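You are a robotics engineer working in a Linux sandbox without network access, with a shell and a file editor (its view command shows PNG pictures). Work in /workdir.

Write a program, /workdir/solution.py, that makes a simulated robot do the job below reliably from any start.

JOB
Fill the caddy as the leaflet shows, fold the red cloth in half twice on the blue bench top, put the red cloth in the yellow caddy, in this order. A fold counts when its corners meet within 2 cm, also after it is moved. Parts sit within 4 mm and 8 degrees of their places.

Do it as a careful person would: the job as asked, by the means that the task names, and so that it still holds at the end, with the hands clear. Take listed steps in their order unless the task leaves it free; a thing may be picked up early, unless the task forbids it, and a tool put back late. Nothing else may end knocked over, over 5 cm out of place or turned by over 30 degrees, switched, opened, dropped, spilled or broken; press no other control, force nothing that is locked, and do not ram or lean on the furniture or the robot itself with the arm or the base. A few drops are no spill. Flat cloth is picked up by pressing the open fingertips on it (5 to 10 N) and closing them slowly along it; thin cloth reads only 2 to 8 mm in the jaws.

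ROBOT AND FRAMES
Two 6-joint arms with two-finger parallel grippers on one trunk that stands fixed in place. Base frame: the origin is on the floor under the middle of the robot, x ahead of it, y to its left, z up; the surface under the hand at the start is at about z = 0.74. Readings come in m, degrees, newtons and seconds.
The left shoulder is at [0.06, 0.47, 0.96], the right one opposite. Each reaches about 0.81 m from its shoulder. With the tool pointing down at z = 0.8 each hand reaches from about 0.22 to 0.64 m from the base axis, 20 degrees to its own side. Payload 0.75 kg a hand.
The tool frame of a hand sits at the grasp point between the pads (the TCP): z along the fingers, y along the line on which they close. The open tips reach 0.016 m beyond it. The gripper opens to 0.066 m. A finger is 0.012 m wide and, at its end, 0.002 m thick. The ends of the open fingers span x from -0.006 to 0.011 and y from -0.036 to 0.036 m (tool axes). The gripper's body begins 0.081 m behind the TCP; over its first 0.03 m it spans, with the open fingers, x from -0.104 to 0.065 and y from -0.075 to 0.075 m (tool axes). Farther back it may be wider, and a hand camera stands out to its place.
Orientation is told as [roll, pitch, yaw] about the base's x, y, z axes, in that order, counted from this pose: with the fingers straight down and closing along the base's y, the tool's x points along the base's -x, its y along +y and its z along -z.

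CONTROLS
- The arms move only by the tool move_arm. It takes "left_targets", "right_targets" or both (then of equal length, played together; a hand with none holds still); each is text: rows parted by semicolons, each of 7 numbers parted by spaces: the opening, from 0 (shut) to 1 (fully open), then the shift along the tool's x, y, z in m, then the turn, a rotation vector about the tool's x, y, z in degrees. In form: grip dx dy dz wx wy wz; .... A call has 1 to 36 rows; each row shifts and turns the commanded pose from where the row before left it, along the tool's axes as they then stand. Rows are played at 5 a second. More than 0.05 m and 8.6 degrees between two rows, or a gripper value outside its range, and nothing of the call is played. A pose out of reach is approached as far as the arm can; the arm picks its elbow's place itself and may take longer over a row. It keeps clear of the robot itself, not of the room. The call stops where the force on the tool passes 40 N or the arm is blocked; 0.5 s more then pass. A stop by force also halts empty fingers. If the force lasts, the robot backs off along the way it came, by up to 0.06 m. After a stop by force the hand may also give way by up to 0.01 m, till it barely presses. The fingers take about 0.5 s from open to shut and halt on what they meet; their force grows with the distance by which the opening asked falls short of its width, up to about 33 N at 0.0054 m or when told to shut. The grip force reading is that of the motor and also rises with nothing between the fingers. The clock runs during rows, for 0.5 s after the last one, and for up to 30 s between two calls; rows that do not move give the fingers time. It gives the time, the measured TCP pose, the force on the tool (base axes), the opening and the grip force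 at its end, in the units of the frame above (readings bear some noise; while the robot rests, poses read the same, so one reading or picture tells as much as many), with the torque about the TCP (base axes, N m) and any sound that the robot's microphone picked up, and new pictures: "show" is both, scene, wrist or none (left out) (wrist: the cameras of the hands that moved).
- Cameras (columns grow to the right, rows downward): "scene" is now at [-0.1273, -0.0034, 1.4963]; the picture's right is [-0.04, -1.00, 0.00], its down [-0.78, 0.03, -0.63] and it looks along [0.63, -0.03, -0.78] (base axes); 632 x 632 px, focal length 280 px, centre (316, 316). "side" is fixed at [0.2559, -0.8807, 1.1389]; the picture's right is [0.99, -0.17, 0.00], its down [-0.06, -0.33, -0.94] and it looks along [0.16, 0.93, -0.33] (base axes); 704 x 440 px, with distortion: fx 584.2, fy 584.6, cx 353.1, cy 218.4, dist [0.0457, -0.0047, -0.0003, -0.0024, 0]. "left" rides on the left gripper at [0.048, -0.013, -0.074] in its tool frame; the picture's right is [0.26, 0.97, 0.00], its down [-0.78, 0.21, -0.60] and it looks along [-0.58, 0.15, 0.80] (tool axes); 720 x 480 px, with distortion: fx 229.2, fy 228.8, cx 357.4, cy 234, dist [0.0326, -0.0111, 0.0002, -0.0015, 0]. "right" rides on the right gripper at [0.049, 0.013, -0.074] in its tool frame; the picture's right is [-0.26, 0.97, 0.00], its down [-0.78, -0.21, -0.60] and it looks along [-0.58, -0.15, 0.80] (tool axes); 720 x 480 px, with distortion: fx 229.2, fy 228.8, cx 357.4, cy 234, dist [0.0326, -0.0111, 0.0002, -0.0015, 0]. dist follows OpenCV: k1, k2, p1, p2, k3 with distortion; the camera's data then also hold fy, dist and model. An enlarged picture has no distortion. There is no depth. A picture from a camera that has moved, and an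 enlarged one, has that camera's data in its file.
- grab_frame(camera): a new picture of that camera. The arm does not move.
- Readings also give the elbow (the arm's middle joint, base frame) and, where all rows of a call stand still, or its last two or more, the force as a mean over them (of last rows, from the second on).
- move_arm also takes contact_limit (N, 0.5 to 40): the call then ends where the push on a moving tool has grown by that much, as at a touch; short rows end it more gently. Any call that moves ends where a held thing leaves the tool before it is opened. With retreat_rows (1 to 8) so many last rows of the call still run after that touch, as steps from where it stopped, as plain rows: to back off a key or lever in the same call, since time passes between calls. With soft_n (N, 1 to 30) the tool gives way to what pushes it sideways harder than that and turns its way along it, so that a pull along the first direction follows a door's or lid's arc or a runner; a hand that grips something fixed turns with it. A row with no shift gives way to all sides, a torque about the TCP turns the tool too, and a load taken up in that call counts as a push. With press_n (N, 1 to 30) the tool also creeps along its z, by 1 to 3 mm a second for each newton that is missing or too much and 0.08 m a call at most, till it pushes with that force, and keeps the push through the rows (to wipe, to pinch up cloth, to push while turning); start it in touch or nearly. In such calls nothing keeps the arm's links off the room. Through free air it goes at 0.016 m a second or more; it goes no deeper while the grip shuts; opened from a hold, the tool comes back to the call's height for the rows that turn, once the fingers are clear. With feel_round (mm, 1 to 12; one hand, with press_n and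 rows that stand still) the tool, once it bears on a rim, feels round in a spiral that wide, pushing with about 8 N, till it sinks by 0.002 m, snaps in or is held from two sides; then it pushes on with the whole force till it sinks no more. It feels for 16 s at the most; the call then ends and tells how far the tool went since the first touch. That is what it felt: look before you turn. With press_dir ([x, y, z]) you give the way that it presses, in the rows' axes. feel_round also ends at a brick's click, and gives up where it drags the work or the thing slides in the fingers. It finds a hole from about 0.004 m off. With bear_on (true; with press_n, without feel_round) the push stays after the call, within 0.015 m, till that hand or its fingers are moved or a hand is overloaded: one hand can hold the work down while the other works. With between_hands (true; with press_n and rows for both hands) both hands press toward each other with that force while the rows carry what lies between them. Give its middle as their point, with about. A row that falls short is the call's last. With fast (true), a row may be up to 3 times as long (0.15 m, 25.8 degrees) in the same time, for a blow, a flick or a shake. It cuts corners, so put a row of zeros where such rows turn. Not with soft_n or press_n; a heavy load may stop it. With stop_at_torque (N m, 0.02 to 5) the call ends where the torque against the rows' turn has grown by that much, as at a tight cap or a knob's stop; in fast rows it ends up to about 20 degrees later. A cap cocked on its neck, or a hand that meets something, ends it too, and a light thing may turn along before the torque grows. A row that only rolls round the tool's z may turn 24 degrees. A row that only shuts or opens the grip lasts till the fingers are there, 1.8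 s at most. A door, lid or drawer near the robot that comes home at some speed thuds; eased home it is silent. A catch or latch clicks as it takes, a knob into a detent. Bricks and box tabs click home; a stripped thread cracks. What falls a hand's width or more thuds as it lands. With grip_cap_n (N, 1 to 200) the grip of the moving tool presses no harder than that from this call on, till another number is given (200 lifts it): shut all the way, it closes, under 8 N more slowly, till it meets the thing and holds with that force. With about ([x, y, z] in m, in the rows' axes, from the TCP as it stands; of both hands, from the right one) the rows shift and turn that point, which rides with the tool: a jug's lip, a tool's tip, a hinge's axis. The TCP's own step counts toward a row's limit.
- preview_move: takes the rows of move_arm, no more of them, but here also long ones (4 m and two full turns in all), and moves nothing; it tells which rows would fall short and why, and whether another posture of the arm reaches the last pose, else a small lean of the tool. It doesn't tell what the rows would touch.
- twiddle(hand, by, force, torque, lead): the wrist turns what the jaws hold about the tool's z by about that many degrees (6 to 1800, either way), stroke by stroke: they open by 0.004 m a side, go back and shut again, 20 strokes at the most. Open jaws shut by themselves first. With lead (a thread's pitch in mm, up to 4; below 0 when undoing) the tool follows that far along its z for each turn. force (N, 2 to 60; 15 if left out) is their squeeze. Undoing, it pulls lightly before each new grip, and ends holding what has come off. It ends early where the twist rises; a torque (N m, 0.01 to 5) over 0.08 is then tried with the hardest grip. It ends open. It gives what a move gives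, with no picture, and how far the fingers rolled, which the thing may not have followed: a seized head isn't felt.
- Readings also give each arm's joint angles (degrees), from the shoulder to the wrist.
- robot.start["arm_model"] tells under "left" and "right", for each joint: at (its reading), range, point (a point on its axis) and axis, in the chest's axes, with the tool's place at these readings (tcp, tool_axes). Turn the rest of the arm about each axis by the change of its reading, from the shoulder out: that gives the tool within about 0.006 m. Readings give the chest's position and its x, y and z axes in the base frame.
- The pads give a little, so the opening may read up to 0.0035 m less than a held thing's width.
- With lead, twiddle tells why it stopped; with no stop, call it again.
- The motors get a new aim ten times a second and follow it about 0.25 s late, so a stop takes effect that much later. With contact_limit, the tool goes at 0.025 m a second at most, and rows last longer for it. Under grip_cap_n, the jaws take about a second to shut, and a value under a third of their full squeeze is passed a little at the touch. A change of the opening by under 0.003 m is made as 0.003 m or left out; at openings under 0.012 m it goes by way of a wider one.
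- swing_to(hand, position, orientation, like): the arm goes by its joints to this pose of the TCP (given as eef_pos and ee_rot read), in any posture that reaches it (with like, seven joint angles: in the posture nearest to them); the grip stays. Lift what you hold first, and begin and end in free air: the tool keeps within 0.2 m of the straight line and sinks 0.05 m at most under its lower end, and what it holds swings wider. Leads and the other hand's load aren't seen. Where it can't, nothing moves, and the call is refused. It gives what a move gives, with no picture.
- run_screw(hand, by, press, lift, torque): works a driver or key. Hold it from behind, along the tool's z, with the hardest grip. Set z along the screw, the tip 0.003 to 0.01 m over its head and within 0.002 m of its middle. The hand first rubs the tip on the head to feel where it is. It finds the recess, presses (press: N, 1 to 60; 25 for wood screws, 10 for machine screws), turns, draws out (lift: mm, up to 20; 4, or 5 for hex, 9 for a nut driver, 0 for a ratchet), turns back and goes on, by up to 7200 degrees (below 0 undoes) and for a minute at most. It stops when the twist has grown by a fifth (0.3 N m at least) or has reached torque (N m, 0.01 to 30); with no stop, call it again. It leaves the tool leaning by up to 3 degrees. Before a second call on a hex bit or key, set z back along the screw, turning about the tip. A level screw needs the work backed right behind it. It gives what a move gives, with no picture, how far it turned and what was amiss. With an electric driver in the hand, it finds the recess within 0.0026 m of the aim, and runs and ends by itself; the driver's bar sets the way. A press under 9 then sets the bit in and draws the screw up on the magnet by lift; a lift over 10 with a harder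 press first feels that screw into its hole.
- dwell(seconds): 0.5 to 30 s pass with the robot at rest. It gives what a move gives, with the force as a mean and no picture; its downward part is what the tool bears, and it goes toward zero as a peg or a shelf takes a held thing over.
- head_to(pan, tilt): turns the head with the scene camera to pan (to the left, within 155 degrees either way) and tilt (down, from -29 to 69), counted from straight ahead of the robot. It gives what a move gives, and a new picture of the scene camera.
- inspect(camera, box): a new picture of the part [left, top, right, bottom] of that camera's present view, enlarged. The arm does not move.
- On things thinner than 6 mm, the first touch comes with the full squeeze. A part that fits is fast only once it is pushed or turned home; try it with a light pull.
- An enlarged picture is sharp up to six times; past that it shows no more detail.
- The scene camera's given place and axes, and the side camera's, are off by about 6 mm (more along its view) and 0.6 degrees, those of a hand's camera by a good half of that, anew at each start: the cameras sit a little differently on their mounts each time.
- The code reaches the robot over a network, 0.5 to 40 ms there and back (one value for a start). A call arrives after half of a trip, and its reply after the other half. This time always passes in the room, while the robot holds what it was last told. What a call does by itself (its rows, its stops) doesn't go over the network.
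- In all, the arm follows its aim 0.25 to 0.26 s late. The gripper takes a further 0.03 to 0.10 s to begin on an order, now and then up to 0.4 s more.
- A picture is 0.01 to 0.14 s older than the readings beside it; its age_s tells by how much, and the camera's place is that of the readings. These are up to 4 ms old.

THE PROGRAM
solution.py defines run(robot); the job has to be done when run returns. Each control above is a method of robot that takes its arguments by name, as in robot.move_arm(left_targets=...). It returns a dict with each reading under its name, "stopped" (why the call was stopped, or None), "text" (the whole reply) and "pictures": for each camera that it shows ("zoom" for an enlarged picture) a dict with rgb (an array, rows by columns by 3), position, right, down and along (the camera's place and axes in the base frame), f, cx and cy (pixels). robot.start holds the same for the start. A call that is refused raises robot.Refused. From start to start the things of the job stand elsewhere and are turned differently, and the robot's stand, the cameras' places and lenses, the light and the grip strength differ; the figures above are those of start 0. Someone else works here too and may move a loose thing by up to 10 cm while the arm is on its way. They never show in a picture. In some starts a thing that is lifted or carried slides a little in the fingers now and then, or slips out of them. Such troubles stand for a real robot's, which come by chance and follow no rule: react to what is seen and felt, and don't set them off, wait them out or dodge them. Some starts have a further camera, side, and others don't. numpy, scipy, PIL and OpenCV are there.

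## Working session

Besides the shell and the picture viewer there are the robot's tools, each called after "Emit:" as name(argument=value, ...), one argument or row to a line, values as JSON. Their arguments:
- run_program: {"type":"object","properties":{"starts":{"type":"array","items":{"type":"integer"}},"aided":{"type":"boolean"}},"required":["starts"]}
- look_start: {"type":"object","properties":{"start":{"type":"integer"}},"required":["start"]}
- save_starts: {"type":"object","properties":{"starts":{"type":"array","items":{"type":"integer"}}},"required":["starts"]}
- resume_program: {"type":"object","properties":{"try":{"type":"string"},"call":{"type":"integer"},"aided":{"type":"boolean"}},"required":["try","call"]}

Start 0 reads:
time_s: 0.0
left_eef_pos: [0.3314, 0.1253, 1.0302]
left_ee_rot: [0.6, 0.4, -0.2]
left_force: [0.4, 0.8, 0.1]
left_torque: [0.04, 0.06, 0.0]
left_finger_gap: 0.066
left_gripper_force: 0.0
left_joint angles: [51.8, 16.3, 0.0, 74.0, 0.0, 90.5, 51.6]
left_elbow: [0.1472, 0.3591, 1.2312]
right_eef_pos: [0.3178, -0.1568, 1.0498]
right_ee_rot: [-0.6, 0.4, 0.0]
right_force: [0.0, 0.7, -0.5]
right_torque: [0.04, 0.02, -0.03]
right_finger_gap: 0.066
right_gripper_force: 0.0
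right_joint angles: [50.6, 9.5, 0.0, 79.8, 0.0, 91.4, 50.5]
right_elbow: [0.1288, -0.3859, 1.246]
chest position: [-0.0, -0.0001, 0.9599]
chest axes: [[1.0, -0.0002, 0.0], [0.0002, 1.0, 0.0], [0.0, 0.0, 1.0]]
head pan, tilt: [-2.4, 51.0]
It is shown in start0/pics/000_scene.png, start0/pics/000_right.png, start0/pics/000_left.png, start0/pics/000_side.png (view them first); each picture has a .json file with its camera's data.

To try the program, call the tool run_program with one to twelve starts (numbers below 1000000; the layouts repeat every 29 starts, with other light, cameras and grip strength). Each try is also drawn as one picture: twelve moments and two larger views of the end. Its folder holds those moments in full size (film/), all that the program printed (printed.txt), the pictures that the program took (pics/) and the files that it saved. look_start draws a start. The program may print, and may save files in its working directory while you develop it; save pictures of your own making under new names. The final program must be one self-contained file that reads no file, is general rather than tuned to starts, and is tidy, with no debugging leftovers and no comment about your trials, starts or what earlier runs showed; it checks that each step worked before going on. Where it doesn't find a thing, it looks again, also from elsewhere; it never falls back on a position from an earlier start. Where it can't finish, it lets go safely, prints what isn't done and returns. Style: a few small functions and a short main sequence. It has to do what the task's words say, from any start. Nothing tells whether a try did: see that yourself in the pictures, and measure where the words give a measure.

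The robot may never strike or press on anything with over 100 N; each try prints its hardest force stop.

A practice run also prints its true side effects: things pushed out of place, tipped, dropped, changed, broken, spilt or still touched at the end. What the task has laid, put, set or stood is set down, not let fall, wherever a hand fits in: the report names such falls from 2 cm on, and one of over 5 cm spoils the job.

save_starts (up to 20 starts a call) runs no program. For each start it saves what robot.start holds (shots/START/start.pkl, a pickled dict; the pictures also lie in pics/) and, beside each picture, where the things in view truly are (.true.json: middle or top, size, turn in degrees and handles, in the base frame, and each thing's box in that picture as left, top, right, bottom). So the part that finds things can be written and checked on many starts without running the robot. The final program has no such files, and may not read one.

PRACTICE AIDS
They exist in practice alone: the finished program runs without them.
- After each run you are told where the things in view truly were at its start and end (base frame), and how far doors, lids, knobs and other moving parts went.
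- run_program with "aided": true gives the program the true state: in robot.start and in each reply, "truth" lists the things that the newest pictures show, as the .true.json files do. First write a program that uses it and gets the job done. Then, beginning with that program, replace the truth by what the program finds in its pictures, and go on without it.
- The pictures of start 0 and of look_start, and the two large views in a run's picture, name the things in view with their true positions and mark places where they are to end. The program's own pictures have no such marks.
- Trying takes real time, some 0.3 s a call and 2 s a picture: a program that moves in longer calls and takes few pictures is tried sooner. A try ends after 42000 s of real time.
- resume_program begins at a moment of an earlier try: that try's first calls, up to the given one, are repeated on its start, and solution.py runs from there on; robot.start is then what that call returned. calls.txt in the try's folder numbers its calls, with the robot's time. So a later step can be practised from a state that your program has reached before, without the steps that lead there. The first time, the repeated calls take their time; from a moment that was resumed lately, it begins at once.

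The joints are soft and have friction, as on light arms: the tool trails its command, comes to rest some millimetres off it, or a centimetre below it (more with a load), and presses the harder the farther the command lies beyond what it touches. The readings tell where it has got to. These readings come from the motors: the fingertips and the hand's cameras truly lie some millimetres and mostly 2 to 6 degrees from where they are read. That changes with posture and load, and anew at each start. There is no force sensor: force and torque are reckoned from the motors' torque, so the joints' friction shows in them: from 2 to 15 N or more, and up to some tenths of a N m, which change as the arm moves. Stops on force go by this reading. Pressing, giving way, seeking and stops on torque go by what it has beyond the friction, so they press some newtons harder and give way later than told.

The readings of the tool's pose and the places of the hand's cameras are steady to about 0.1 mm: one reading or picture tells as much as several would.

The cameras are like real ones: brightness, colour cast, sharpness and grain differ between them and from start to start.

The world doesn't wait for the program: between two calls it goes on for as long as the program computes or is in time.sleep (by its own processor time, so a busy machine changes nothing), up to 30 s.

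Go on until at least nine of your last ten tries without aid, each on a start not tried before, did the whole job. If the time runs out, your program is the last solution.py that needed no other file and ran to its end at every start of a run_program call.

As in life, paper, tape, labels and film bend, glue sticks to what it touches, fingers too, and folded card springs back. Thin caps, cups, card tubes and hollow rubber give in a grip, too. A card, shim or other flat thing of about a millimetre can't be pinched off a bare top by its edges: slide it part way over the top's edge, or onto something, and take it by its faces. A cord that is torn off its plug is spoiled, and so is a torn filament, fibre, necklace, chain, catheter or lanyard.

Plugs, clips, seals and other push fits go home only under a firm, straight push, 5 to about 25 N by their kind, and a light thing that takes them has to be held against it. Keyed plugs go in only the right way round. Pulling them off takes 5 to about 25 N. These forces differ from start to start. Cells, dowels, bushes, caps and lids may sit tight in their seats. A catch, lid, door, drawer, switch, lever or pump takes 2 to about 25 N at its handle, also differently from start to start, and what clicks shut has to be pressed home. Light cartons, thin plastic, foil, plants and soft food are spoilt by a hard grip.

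```bash
cd /workdir; ls -laR . | head -50; cat start0/pics/*.json; nproc; free -g; python3 -c "import sys,cv2,numpy,scipy;print(sys.version,cv2.__version__,numpy.__version__,scipy.__version__)"
```

```text
.:
total 16
drwxr-xr-x  4 agent agent 4096 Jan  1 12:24 .
drwxr-xr-x 22 root  root  4096 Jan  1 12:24 ..
drwxr-xr-x  2 agent agent 4096 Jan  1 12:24 pics
drwxr-xr-x  3 agent agent 4096 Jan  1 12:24 start0

./pics:
total 8
drwxr-xr-x 2 agent agent 4096 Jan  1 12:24 .
drwxr-xr-x 4 agent agent 4096 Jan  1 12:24 ..

./start0:
total 12
drwxr-xr-x 3 agent agent 4096 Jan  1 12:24 .
drwxr-xr-x 4 agent agent 4096 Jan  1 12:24 ..
drwxr-xr-x 2 agent agent 4096 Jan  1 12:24 pics

./start0/pics:
total 1840
drwxr-xr-x 2 agent agent   4096 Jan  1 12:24 .
drwxr-xr-x 3 agent agent   4096 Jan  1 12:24 ..
-rw-r--r-- 1 agent agent    276 Jan  1  1970 000_left.json
-rw-r--r-- 1 agent agent 465581 Jan  1  1970 000_left.png
-rw-r--r-- 1 agent agent    279 Jan  1  1970 000_right.json
-rw-r--r-- 1 agent agent 404358 Jan  1  1970 000_right.png
-rw-r--r-- 1 agent agent    200 Jan  1  1970 000_scene.json
-rw-r--r-- 1 agent agent 608225 Jan  1  1970 000_scene.png
-rw-r--r-- 1 agent agent    279 Jan  1  1970 000_side.json
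-rw-r--r-- 1 agent agent 375590 Jan  1  1970 000_side.png
{"position": [0.2836, 0.1118, 1.1046], "right": [-0.2528, 0.9675, 0.0126], "down": [0.7807, 0.1963, 0.5934], "along": [0.5715, 0.1598, -0.8049], "f": 229.2, "cx": 357.4, "cy": 234.0, "fy": 228.8, "dist": [0.0326, -0.0111, 0.0002, -0.0015, 0], "model": "radial", "age_s": 0.03}{"position": [0.2695, -0.144, 1.1241], "right": [0.2563, 0.9665, -0.0107], "down": [0.7794, -0.2001, 0.5937], "along": [0.5716, -0.1604, -0.8047], "f": 229.2, "cx": 357.4, "cy": 234.0, "fy": 228.8, "dist": [0.0326, -0.0111, 0.0002, -0.0015, 0], "model": "radial", "age_s": 0.027}{"position": [-0.1273, -0.0034, 1.4963], "right": [-0.0429, -0.9991, 0.0], "down": [-0.7764, 0.0333, -0.6293], "along": [0.6288, -0.027, -0.7771], "f": 280.0, "cx": 316.0, "cy": 316.0, "age_s": 0.016}{"position": [0.2559, -0.8807, 1.1389], "right": [0.9854, -0.1703, 0.0], "down": [-0.0565, -0.3267, -0.9434], "along": [0.1606, 0.9296, -0.3316], "f": 584.2, "cx": 353.1, "cy": 218.4, "fy": 584.6, "dist": [0.0457, -0.0047, -0.0003, -0.0024, 0], "model": "radial", "age_s": 0.036}2
               total        used        free      shared  buff/cache   available
Mem:               3           0           3           0           0           3
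Swap:              0           0           0
3.13.15 (main, Aug  5 2026, 12:25:43) [GCC 15.3.0] 4.12.0 2.3.5 1.16.1
```

View /workdir/start0/pics/000_scene.png

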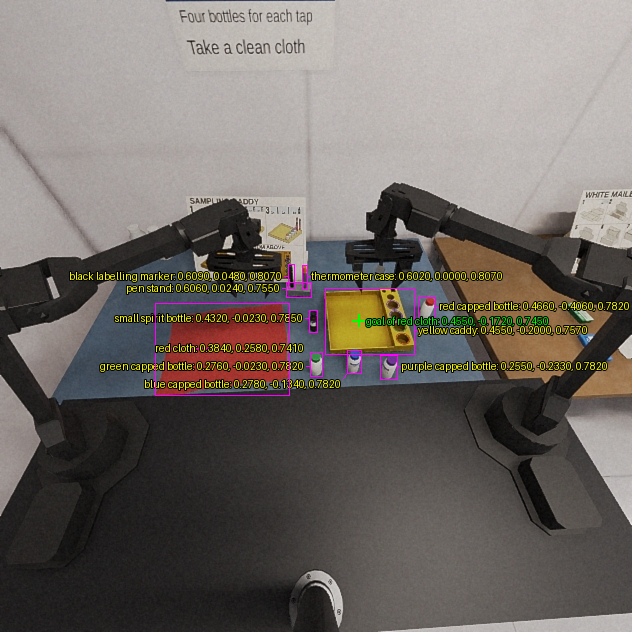

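View /workdir/start0/pics/000_right.png

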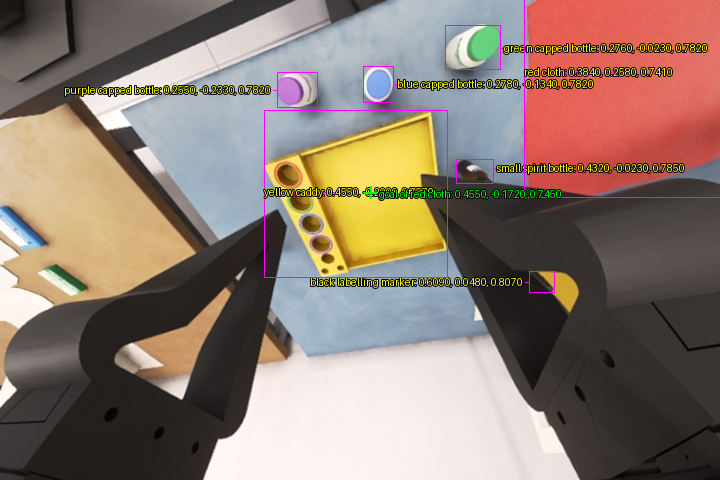

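View /workdir/start0/pics/000_left.png

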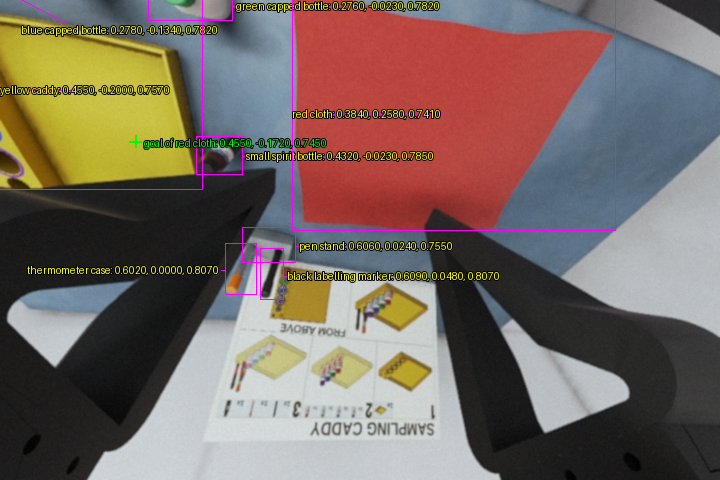

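View /workdir/start0/pics/000_side.png

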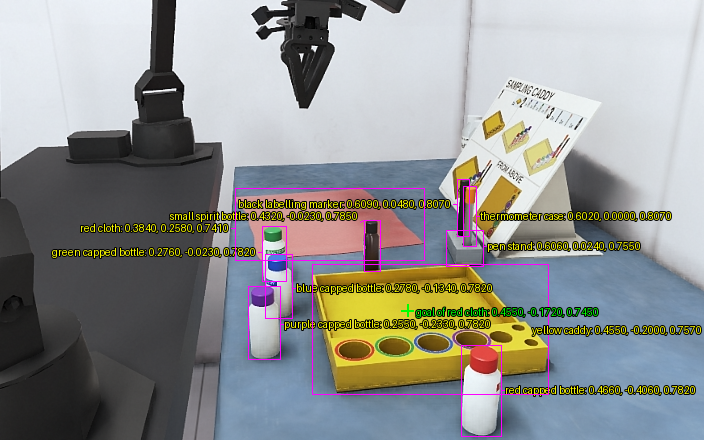

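Emit:
save_starts(
  starts=[0,1,2,3,4,5,6,7,8,9,10,11,12,13,14,15,16,17,18,19],
)

```text
shots/0: start.pkl, pics/000_scene.true.json, pics/000_right.true.json, pics/000_left.true.json, pics/000_side.true.json
shots/1: start.pkl, pics/000_scene.true.json, pics/000_right.true.json, pics/000_left.true.json, pics/000_side.true.json
shots/2: start.pkl, pics/000_scene.true.json, pics/000_right.true.json, pics/000_left.true.json, pics/000_side.true.json
shots/3: start.pkl, pics/000_scene.true.json, pics/000_right.true.json, pics/000_left.true.json, pics/000_side.true.json
shots/4: start.pkl, pics/000_scene.true.json, pics/000_right.true.json, pics/000_left.true.json, pics/000_side.true.json
shots/5: start.pkl, pics/000_scene.true.json, pics/000_right.true.json, pics/000_left.true.json, pics/000_side.true.json
shots/6: start.pkl, pics/000_scene.true.json, pics/000_right.true.json, pics/000_left.true.json, pics/000_side.true.json
shots/7: start.pkl, pics/000_scene.true.json, pics/000_right.true.json, pics/000_left.true.json, pics/000_side.true.json
shots/8: start.pkl, pics/000_scene.true.json, pics/000_right.true.json, pics/000_left.true.json, pics/000_side.true.json
shots/9: start.pkl, pics/000_scene.true.json, pics/000_right.true.json, pics/000_left.true.json, pics/000_side.true.json
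shots/10: start.pkl, pics/000_scene.true.json, pics/000_right.true.json, pics/000_left.true.json, pics/000_side.true.json
shots/11: start.pkl, pics/000_scene.true.json, pics/000_right.true.json, pics/000_left.true.json, pics/000_side.true.json
shots/12: start.pkl, pics/000_scene.true.json, pics/000_right.true.json, pics/000_left.true.json, pics/000_side.true.json
shots/13: start.pkl, pics/000_scene.true.json, pics/000_right.true.json, pics/000_left.true.json, pics/000_side.true.json
shots/14: start.pkl, pics/000_scene.true.json, pics/000_right.true.json, pics/000_left.true.json, pics/000_side.true.json
shots/15: start.pkl, pics/000_scene.true.json, pics/000_right.true.json, pics/000_left.true.json, pics/000_side.true.json
shots/16: start.pkl, pics/000_scene.true.json, pics/000_right.true.json, pics/000_left.true.json, pics/000_side.true.json
shots/17: start.pkl, pics/000_scene.true.json, pics/000_right.true.json, pics/000_left.true.json, pics/000_side.true.json
shots/18: start.pkl, pics/000_scene.true.json, pics/000_right.true.json, pics/000_left.true.json, pics/000_side.true.json
shots/19: start.pkl, pics/000_scene.true.json, pics/000_right.true.json, pics/000_left.true.json, pics/000_side.true.json
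```

Emit:
save_starts(
  starts=[20,21,22,23,24,25,26,27,28,29,30,31,32,33,34,35,36,37,38,39],
)

```text
shots/20: start.pkl, pics/000_scene.true.json, pics/000_right.true.json, pics/000_left.true.json, pics/000_side.true.json
shots/21: start.pkl, pics/000_scene.true.json, pics/000_right.true.json, pics/000_left.true.json, pics/000_side.true.json
shots/22: start.pkl, pics/000_scene.true.json, pics/000_right.true.json, pics/000_left.true.json, pics/000_side.true.json
shots/23: start.pkl, pics/000_scene.true.json, pics/000_right.true.json, pics/000_left.true.json, pics/000_side.true.json
shots/24: start.pkl, pics/000_scene.true.json, pics/000_right.true.json, pics/000_left.true.json, pics/000_side.true.json
shots/25: start.pkl, pics/000_scene.true.json, pics/000_right.true.json, pics/000_left.true.json, pics/000_side.true.json
shots/26: start.pkl, pics/000_scene.true.json, pics/000_right.true.json, pics/000_left.true.json, pics/000_side.true.json
shots/27: start.pkl, pics/000_scene.true.json, pics/000_right.true.json, pics/000_left.true.json, pics/000_side.true.json
shots/28: start.pkl, pics/000_scene.true.json, pics/000_right.true.json, pics/000_left.true.json, pics/000_side.true.json
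shots/29: start.pkl, pics/000_scene.true.json, pics/000_right.true.json, pics/000_left.true.json, pics/000_side.true.json
shots/30: start.pkl, pics/000_scene.true.json, pics/000_right.true.json, pics/000_left.true.json, pics/000_side.true.json
shots/31: start.pkl, pics/000_scene.true.json, pics/000_right.true.json, pics/000_left.true.json, pics/000_side.true.json
shots/32: start.pkl, pics/000_scene.true.json, pics/000_right.true.json, pics/000_left.true.json, pics/000_side.true.json
shots/33: start.pkl, pics/000_scene.true.json, pics/000_right.true.json, pics/000_left.true.json, pics/000_side.true.json
shots/34: start.pkl, pics/000_scene.true.json, pics/000_right.true.json, pics/000_left.true.json, pics/000_side.true.json
shots/35: start.pkl, pics/000_scene.true.json, pics/000_right.true.json, pics/000_left.true.json, pics/000_side.true.json
shots/36: start.pkl, pics/000_scene.true.json, pics/000_right.true.json, pics/000_left.true.json, pics/000_side.true.json
shots/37: start.pkl, pics/000_scene.true.json, pics/000_right.true.json, pics/000_left.true.json, pics/000_side.true.json
shots/38: start.pkl, pics/000_scene.true.json, pics/000_right.true.json, pics/000_left.true.json, pics/000_side.true.json
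shots/39: start.pkl, pics/000_scene.true.json, pics/000_right.true.json, pics/000_left.true.json, pics/000_side.true.json
```

```bash
cd /workdir; ls shots/0 shots/0/pics; cat shots/0/pics/000_scene.true.json; python3 -c "
import pickle
d=pickle.load(open('shots/0/start.pkl','rb'))
for k,v in d.items():
    if k=='pictures':
        for c,p in v.items(): print(c,{a:(b if a!='rgb' else b.shape) for a,b in p.items()})
    else: print(k,repr(v))
"
```

```text
shots/0:
pics
start.pkl

shots/0/pics:
000_left.json
000_left.png
000_left.true.json
000_right.json
000_right.png
000_right.true.json
000_scene.json
000_scene.png
000_scene.true.json
000_side.json
000_side.png
000_side.true.json
{"time_s": 0.0, "things": [{"name": "red capped bottle", "centre": [0.466, -0.406, 0.782], "size": [0.035, 0.035, 0.085], "yaw": 95.0, "tilt": 0, "foot_top_z": [0.74, 0.825], "box": [418, 297, 435, 320]}, {"name": "green capped bottle", "centre": [0.276, -0.023, 0.782], "size": [0.035, 0.035, 0.085], "yaw": 20.0, "tilt": 0, "foot_top_z": [0.74, 0.825], "box": [310, 352, 322, 376]}, {"name": "blue capped bottle", "centre": [0.278, -0.134, 0.782], "size": [0.035, 0.035, 0.085], "yaw": -75.0, "tilt": 0, "foot_top_z": [0.74, 0.825], "box": [347, 350, 361, 373]}, {"name": "purple capped bottle", "centre": [0.255, -0.233, 0.782], "size": [0.035, 0.035, 0.085], "yaw": -173.0, "tilt": 0, "foot_top_z": [0.74, 0.825], "box": [380, 355, 397, 379]}, {"name": "small spirit bottle", "centre": [0.432, -0.023, 0.785], "size": [0.025, 0.025, 0.089], "yaw": -126.0, "tilt": 0, "foot_top_z": [0.74, 0.829], "box": [309, 310, 317, 332]}, {"name": "thermometer case", "centre": [0.602, 0.0, 0.807], "size": [0.016, 0.016, 0.125], "yaw": -98.0, "tilt": 0, "foot_top_z": [0.745, 0.87], "box": [302, 265, 307, 289]}, {"name":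 "black labelling marker", "centre": [0.609, 0.048, 0.807], "size": [0.016, 0.016, 0.125], "yaw": -98.0, "tilt": 0, "foot_top_z": [0.745, 0.87], "box": [288, 264, 294, 288]}, {"name": "red cloth", "centre": [0.384, 0.258, 0.741], "corners": [[0.553, 0.086, 0.741], [0.503, 0.464, 0.741], [0.206, 0.435, 0.741], [0.256, 0.056, 0.742]], "top_z": 0.743, "own_corners": [[0.206, 0.435, 0.741], [0.256, 0.056, 0.742], [0.553, 0.086, 0.741], [0.503, 0.464, 0.741]], "lies_open": 1.0, "box": [155, 303, 289, 395]}, {"name": "blue bench top", "top": [0.56, 0.105, 0.74], "size": [1.23, 0.7], "yaw": -90.0}, {"name": "yellow caddy", "top": [0.455, -0.172, 0.745], "size": [0.196, 0.24], "yaw": -90.0}, {"name": "yellow caddy", "centre": [0.455, -0.2, 0.757], "size": [0.26, 0.248, 0.034], "yaw": -90.0, "tilt": 0, "foot_top_z": [0.74, 0.774], "box": [325, 288, 414, 354]}, {"name": "pen stand", "centre": [0.606, 0.024, 0.755], "size": [0.09, 0.044, 0.03], "yaw": -98.0, "tilt": 0, "foot_top_z": [0.74, 0.77], "box": [286, 282, 311, 297]}]}stopped None
text 'time_s: 0.0\nleft_eef_pos: [0.3314, 0.1253, 1.0302]\nleft_ee_rot: [0.6, 0.4, -0.2]\nleft_force: [0.4, 0.8, 0.1]\nleft_torque: [0.04, 0.06, 0.0]\nleft_finger_gap: 0.066\nleft_gripper_force: 0.0\nleft_joint angles: [51.8, 16.3, 0.0, 74.0, 0.0, 90.5, 51.6]\nleft_elbow: [0.1472, 0.3591, 1.2312]\nright_eef_pos: [0.3178, -0.1568, 1.0498]\nright_ee_rot: [-0.6, 0.4, 0.0]\nright_force: [0.0, 0.7, -0.5]\nright_torque: [0.04, 0.02, -0.03]\nright_finger_gap: 0.066\nright_gripper_force: 0.0\nright_joint angles: [50.6, 9.5, 0.0, 79.8, 0.0, 91.4, 50.5]\nright_elbow: [0.1288, -0.3859, 1.246]\nchest position: [-0.0, -0.0001, 0.9599]\nchest axes: [[1.0, -0.0002, 0.0], [0.0002, 1.0, 0.0], [0.0, 0.0, 1.0]]\nhead pan, tilt: [-2.4, 51.0]'
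time_s 0.0
left_eef_pos [0.3314, 0.1253, 1.0302]
left_ee_rot [0.6, 0.4, -0.2]
left_force [0.4, 0.8, 0.1]
left_torque [0.04, 0.06, 0.0]
left_finger_gap 0.066
left_gripper_force 0.0
left_joint angles [51.8, 16.3, 0.0, 74.0, 0.0, 90.5, 51.6]
left_elbow [0.1472, 0.3591, 1.2312]
right_eef_pos [0.3178, -0.1568, 1.0498]
right_ee_rot [-0.6, 0.4, 0.0]
right_force [0.0, 0.7, -0.5]
right_torque [0.04, 0.02, -0.03]
right_finger_gap 0.066
right_gripper_force 0.0
right_joint angles [50.6, 9.5, 0.0, 79.8, 0.0, 91.4, 50.5]
right_elbow [0.1288, -0.3859, 1.246]
chest position [-0.0, -0.0001, 0.9599]
chest axes [[1.0, -0.0002, 0.0], [0.0002, 1.0, 0.0], [0.0, 0.0, 1.0]]
head pan, tilt [-2.4, 51.0]
scene {'position': array([-0.1273, -0.0034,  1.4963]), 'right': array([-0.0429, -0.9991,  0.    ]), 'down': array([-0.7764,  0.0333, -0.6293]), 'along': array([ 0.6288, -0.027 , -0.7771]), 'f': 280.0, 'cx': 316.0, 'cy': 316.0, 'age_s': 0.016, 'rgb': (632, 632, 3)}
right {'position': array([ 0.2695, -0.144 ,  1.1241]), 'right': array([ 0.2563,  0.9665, -0.0107]), 'down': array([ 0.7794, -0.2001,  0.5937]), 'along': array([ 0.5716, -0.1604, -0.8047]), 'f': 229.2, 'cx': 357.4, 'cy': 234.0, 'fy': 228.8, 'dist': array([ 0.0326, -0.0111,  0.0002, -0.0015,  0.    ]), 'model': 'radial', 'age_s': 0.027, 'rgb': (480, 720, 3)}
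left {'position': array([0.2836, 0.1118, 1.1046]), 'right': array([-0.2528,  0.9675,  0.0126]), 'down': array([0.7807, 0.1963, 0.5934]), 'along': array([ 0.5715,  0.1598, -0.8049]), 'f': 229.2, 'cx': 357.4, 'cy': 234.0, 'fy': 228.8, 'dist': array([ 0.0326, -0.0111,  0.0002, -0.0015,  0.    ]), 'model': 'radial', 'age_s': 0.03, 'rgb': (480, 720, 3)}
side {'position': array([ 0.2559, -0.8807,  1.1389]), 'right': array([ 0.9854, -0.1703,  0.    ]), 'down': array([-0.0565, -0.3267, -0.9434]), 'along': array([ 0.1606,  0.9296, -0.3316]), 'f': 584.2, 'cx': 353.1, 'cy': 218.4, 'fy': 584.6, 'dist': array([ 0.0457, -0.0047, -0.0003, -0.0024,  0.    ]), 'model': 'radial', 'age_s': 0.036, 'rgb': (440, 704, 3)}
arm_model {'left': {'at': [51.8, 16.28, 0.0, 73.98, 0.0, 90.51, 51.62], 'range': [[-175.0, 175.0], [-104.0, 70.0], [0.0, 0.0], [2.0, 178.0], [-175.0, 175.0], [-105.0, 126.0], [-175.0, 175.0]], 'point': [[0.06, 0.47, -0.048], [0.06, 0.47, 0.0], [0.06, 0.47, 0.0], [0.1474, 0.359, 0.2713], [0.271, 0.2018, 0.2704], [0.3329, 0.1232, 0.2699], [0.332, 0.1243, 0.1652]], 'axis': [[0.0, 0.0, -1.0], [0.7859, 0.6184, 0.0], [0.0, 0.0, 0.0], [0.7859, 0.6184, 0.0], [-0.6184, 0.7859, 0.0045], [0.7859, 0.6184, 0.0001], [0.0082, -0.0105, 0.9999]], 'slides': [False, False, False, False, False, False, False], 'tcp': [0.3313, 0.1253, 0.0702], 'tool_axes': [[-1.0, 0.0024, 0.0074], [0.0025, 0.9999, 0.0105], [-0.0074, 0.0105, -0.9999]]}, 'right': {'at': [50.57, 9.52, 0.0, 79.78, -0.02, 91.42, 50.5], 'range': [[-175.0, 175.0], [-104.0, 70.0], [0.0, 0.0], [2.0, 178.0], [-175.0, 175.0], [-105.0, 126.0], [-175.0, 175.0]], 'point': [[0.06, -0.47, -0.0481], [0.06, -0.47, 0.0], [0.06, -0.47, 0.0], [0.1288, -0.3863, 0.286], [0.2558, -0.2318, 0.2884], [0.3193, -0.1546, 0.2897], [0.3185, -0.1556, 0.1849]], 'axis':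 [[0.0, 0.0, 1.0], [-0.7725, 0.6351, 0.0], [0.0, 0.0, 0.0], [-0.7725, 0.6351, 0.0], [0.635, 0.7724, 0.0121], [-0.7724, 0.6351, -0.0004], [-0.0077, -0.01, -0.9999]], 'slides': [False, False, False, False, False, False, False], 'tcp': [0.3179, -0.1566, 0.0899], 'tool_axes': [[-1.0, -0.0005, 0.0069], [-0.0006, 1.0, -0.01], [-0.0069, -0.01, -0.9999]]}}
```

```bash
cd /workdir; python3 - <<'E'
import json,pickle
for s in range(40):
    d=json.load(open(f'shots/{s}/pics/000_scene.true.json'))
    names={}
    for c in ['scene','side','left','right']:
        try:
            for t in json.load(open(f'shots/{s}/pics/000_{c}.true.json'))['things']:
                k=t['name']+('T' if 'top' in t else '')
                names.setdefault(k,t)
        except Exception as e: print(e)
    st=pickle.load(open(f'shots/{s}/start.pkl','rb'))
    print('---',s,list(st['pictures']),st['head pan, tilt'],st['left_eef_pos'],st['right_eef_pos'])
    for k,t in names.items():
        if 'corners' in t: print('  ',k,[c[:2] for c in t['corners']])
        else: print('  ',k,t.get('centre',t.get('top')),t['size'],t['yaw'])
    if s>=5: break
E
```

```text
--- 0 ['scene', 'right', 'left', 'side'] [-2.4, 51.0] [0.3314, 0.1253, 1.0302] [0.3178, -0.1568, 1.0498]
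   red capped bottle [0.466, -0.406, 0.782] [0.035, 0.035, 0.085] 95.0
   green capped bottle [0.276, -0.023, 0.782] [0.035, 0.035, 0.085] 20.0
   blue capped bottle [0.278, -0.134, 0.782] [0.035, 0.035, 0.085] -75.0
   purple capped bottle [0.255, -0.233, 0.782] [0.035, 0.035, 0.085] -173.0
   small spirit bottle [0.432, -0.023, 0.785] [0.025, 0.025, 0.089] -126.0
   thermometer case [0.602, 0.0, 0.807] [0.016, 0.016, 0.125] -98.0
   black labelling marker [0.609, 0.048, 0.807] [0.016, 0.016, 0.125] -98.0
   red cloth [[0.553, 0.086], [0.503, 0.464], [0.206, 0.435], [0.256, 0.056]]
   blue bench topT [0.56, 0.105, 0.74] [1.23, 0.7] -90.0
   yellow caddyT [0.455, -0.172, 0.745] [0.196, 0.24] -90.0
   yellow caddy [0.455, -0.2, 0.757] [0.26, 0.248, 0.034] -90.0
   pen stand [0.606, 0.024, 0.755] [0.09, 0.044, 0.03] -98.0
--- 1 ['scene', 'right', 'left', 'side'] [-0.1, 58.2] [0.3303, 0.1286, 1.0248] [0.3073, -0.1771, 1.0844]
   red capped bottle [0.308, -0.314, 0.782] [0.035, 0.035, 0.085] -110.0
   green capped bottle [0.263, -0.097, 0.782] [0.035, 0.035, 0.085] -115.0
   blue capped bottle [0.271, -0.213, 0.782] [0.035, 0.035, 0.085] -103.0
   purple capped bottle [0.295, -0.425, 0.782] [0.035, 0.035, 0.085] 11.0
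   small spirit bottle [0.258, -0.034, 0.785] [0.025, 0.025, 0.089] 154.0
   thermometer case [0.597, 0.004, 0.807] [0.016, 0.016, 0.125] -104.0
   black labelling marker [0.609, 0.05, 0.807] [0.016, 0.016, 0.125] -104.0
   red cloth [[0.573, 0.1], [0.51, 0.477], [0.214, 0.437], [0.277, 0.059]]
   blue bench topT [0.56, 0.105, 0.74] [1.23, 0.7] -90.0
   yellow caddyT [0.537, -0.219, 0.745] [0.196, 0.24] -163.0
   yellow caddy [0.51, -0.227, 0.757] [0.26, 0.248, 0.034] -163.0
   pen stand [0.603, 0.027, 0.755] [0.09, 0.044, 0.03] -104.0
--- 2 ['scene', 'right', 'left', 'side'] [-5.4, 51.3] [0.3361, 0.1097, 0.9975] [0.3673, -0.2496, 1.0059]
   red capped bottle [0.282, -0.304, 0.782] [0.035, 0.035, 0.085] -56.0
   green capped bottle [0.397, -0.052, 0.782] [0.035, 0.035, 0.085] 5.0
   blue capped bottle [0.316, -0.368, 0.782] [0.035, 0.035, 0.085] 23.0
   purple capped bottle [0.464, -0.014, 0.782] [0.035, 0.035, 0.085] 4.0
   small spirit bottle [0.246, -0.028, 0.785] [0.025, 0.025, 0.089] -48.0
   thermometer case [0.563, -0.085, 0.807] [0.016, 0.016, 0.125] -83.0
   black labelling marker [0.558, -0.037, 0.807] [0.016, 0.016, 0.125] -83.0
   red cloth [[0.549, 0.05], [0.539, 0.432], [0.241, 0.434], [0.25, 0.052]]
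   blue bench topT [0.56, 0.105, 0.74] [1.23, 0.7] -90.0
   yellow caddyT [0.516, -0.311, 0.745] [0.196, 0.24] 104.0
   yellow caddy [0.509, -0.284, 0.757] [0.26, 0.248, 0.034] 104.0
   pen stand [0.561, -0.061, 0.755] [0.09, 0.044, 0.03] -83.0
   leaflet [0.725, 0.28, 0.873] [0.42, 0.193, 0.265] -100.0
--- 3 ['scene', 'right', 'left', 'side'] [-5.3, 52.0] [0.344, 0.6971, 1.0224] [0.3208, -0.1493, 1.0475]
   red capped bottle [0.372, -0.017, 0.782] [0.035, 0.035, 0.085] 168.0
   green capped bottle [0.303, -0.345, 0.782] [0.035, 0.035, 0.085] -119.0
   blue capped bottle [0.289, -0.28, 0.782] [0.035, 0.035, 0.085] -164.0
   purple capped bottle [0.263, -0.203, 0.782] [0.035, 0.035, 0.085] 40.0
   small spirit bottle [0.327, -0.192, 0.785] [0.025, 0.025, 0.089] 102.0
   thermometer case [0.637, 0.043, 0.807] [0.016, 0.016, 0.125] -56.0
   black labelling marker [0.61, 0.083, 0.807] [0.016, 0.016, 0.125] -56.0
   red cloth [[0.539, 0.051], [0.52, 0.432], [0.221, 0.427], [0.241, 0.045]]
   blue bench topT [0.56, 0.105, 0.74] [1.23, 0.7] -90.0
   yellow caddyT [0.55, -0.272, 0.745] [0.196, 0.24] 125.0
   yellow caddy [0.534, -0.249, 0.757] [0.26, 0.248, 0.034] 125.0
--- 4 ['scene', 'right', 'left', 'side'] [13.4, 58.2] [0.4138, 0.4019, 1.0101] [0.3533, -0.0048, 0.9541]
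   red capped bottle [0.252, -0.052, 0.782] [0.035, 0.035, 0.085] -31.0
   green capped bottle [0.256, 0.159, 0.782] [0.035, 0.035, 0.085] 145.0
   blue capped bottle [0.381, -0.259, 0.782] [0.035, 0.035, 0.085] -142.0
   purple capped bottle [0.441, 0.159, 0.782] [0.035, 0.035, 0.085] 21.0
   small spirit bottle [0.338, 0.136, 0.785] [0.025, 0.025, 0.089] -162.0
   thermometer case [0.622, 0.222, 0.807] [0.016, 0.016, 0.125] -84.0
   black labelling marker [0.617, 0.27, 0.807] [0.016, 0.016, 0.125] -84.0
   red cloth [[0.573, 0.26], [0.523, 0.638], [0.226, 0.61], [0.275, 0.23]]
   blue bench topT [0.56, 0.305, 0.74] [1.23, 0.7] -90.0
   yellow caddyT [0.468, -0.044, 0.745] [0.196, 0.24] -177.0
   yellow caddy [0.44, -0.045, 0.757] [0.26, 0.248, 0.034] -177.0
   pen stand [0.62, 0.246, 0.755] [0.09, 0.044, 0.03] -84.0
   leaflet [0.776, 0.413, 0.873] [0.42, 0.193, 0.265] -86.0
--- 5 ['scene', 'right', 'left', 'side'] [-3.1, 45.5] [0.3316, 0.1245, 0.9938] [0.3398, -0.2439, 1.0426]
   red capped bottle [0.425, -0.064, 0.782] [0.035, 0.035, 0.085] -15.0
   green capped bottle [0.255, -0.274, 0.782] [0.035, 0.035, 0.085] 129.0
   blue capped bottle [0.324, -0.402, 0.782] [0.035, 0.035, 0.085] 24.0
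   purple capped bottle [0.341, -0.031, 0.782] [0.035, 0.035, 0.085] 10.0
   small spirit bottle [0.258, -0.141, 0.785] [0.025, 0.025, 0.089] -146.0
   thermometer case [0.545, -0.059, 0.807] [0.016, 0.016, 0.125] -55.0
   black labelling marker [0.518, -0.02, 0.807] [0.016, 0.016, 0.125] -55.0
   red cloth [[0.559, 0.45], [0.262, 0.482], [0.234, 0.1], [0.531, 0.069]]
   blue bench topT [0.56, 0.105, 0.74] [1.23, 0.7] -90.0
   yellow caddyT [0.507, -0.285, 0.745] [0.196, 0.24] 81.0
   yellow caddy [0.511, -0.257, 0.757] [0.26, 0.248, 0.034] 81.0
   pen stand [0.531, -0.039, 0.755] [0.09, 0.044, 0.03] -55.0
```

```bash
cd /workdir; mkdir -p v; python3 - <<'E'
from PIL import Image
for k in range(3):
    W=Image.new('RGB',(4*480,3*320))
    for i in range(12):
        s=k*12+i
        im=Image.open(f'shots/{s}/pics/000_scene.png').crop((100,160,520,440)).resize((480,320),Image.LANCZOS)
        W.paste(im,((i%4)*480,(i//4)*320))
    W.save(f'v/m{k}.png')
E
```

```text
(no output)
```

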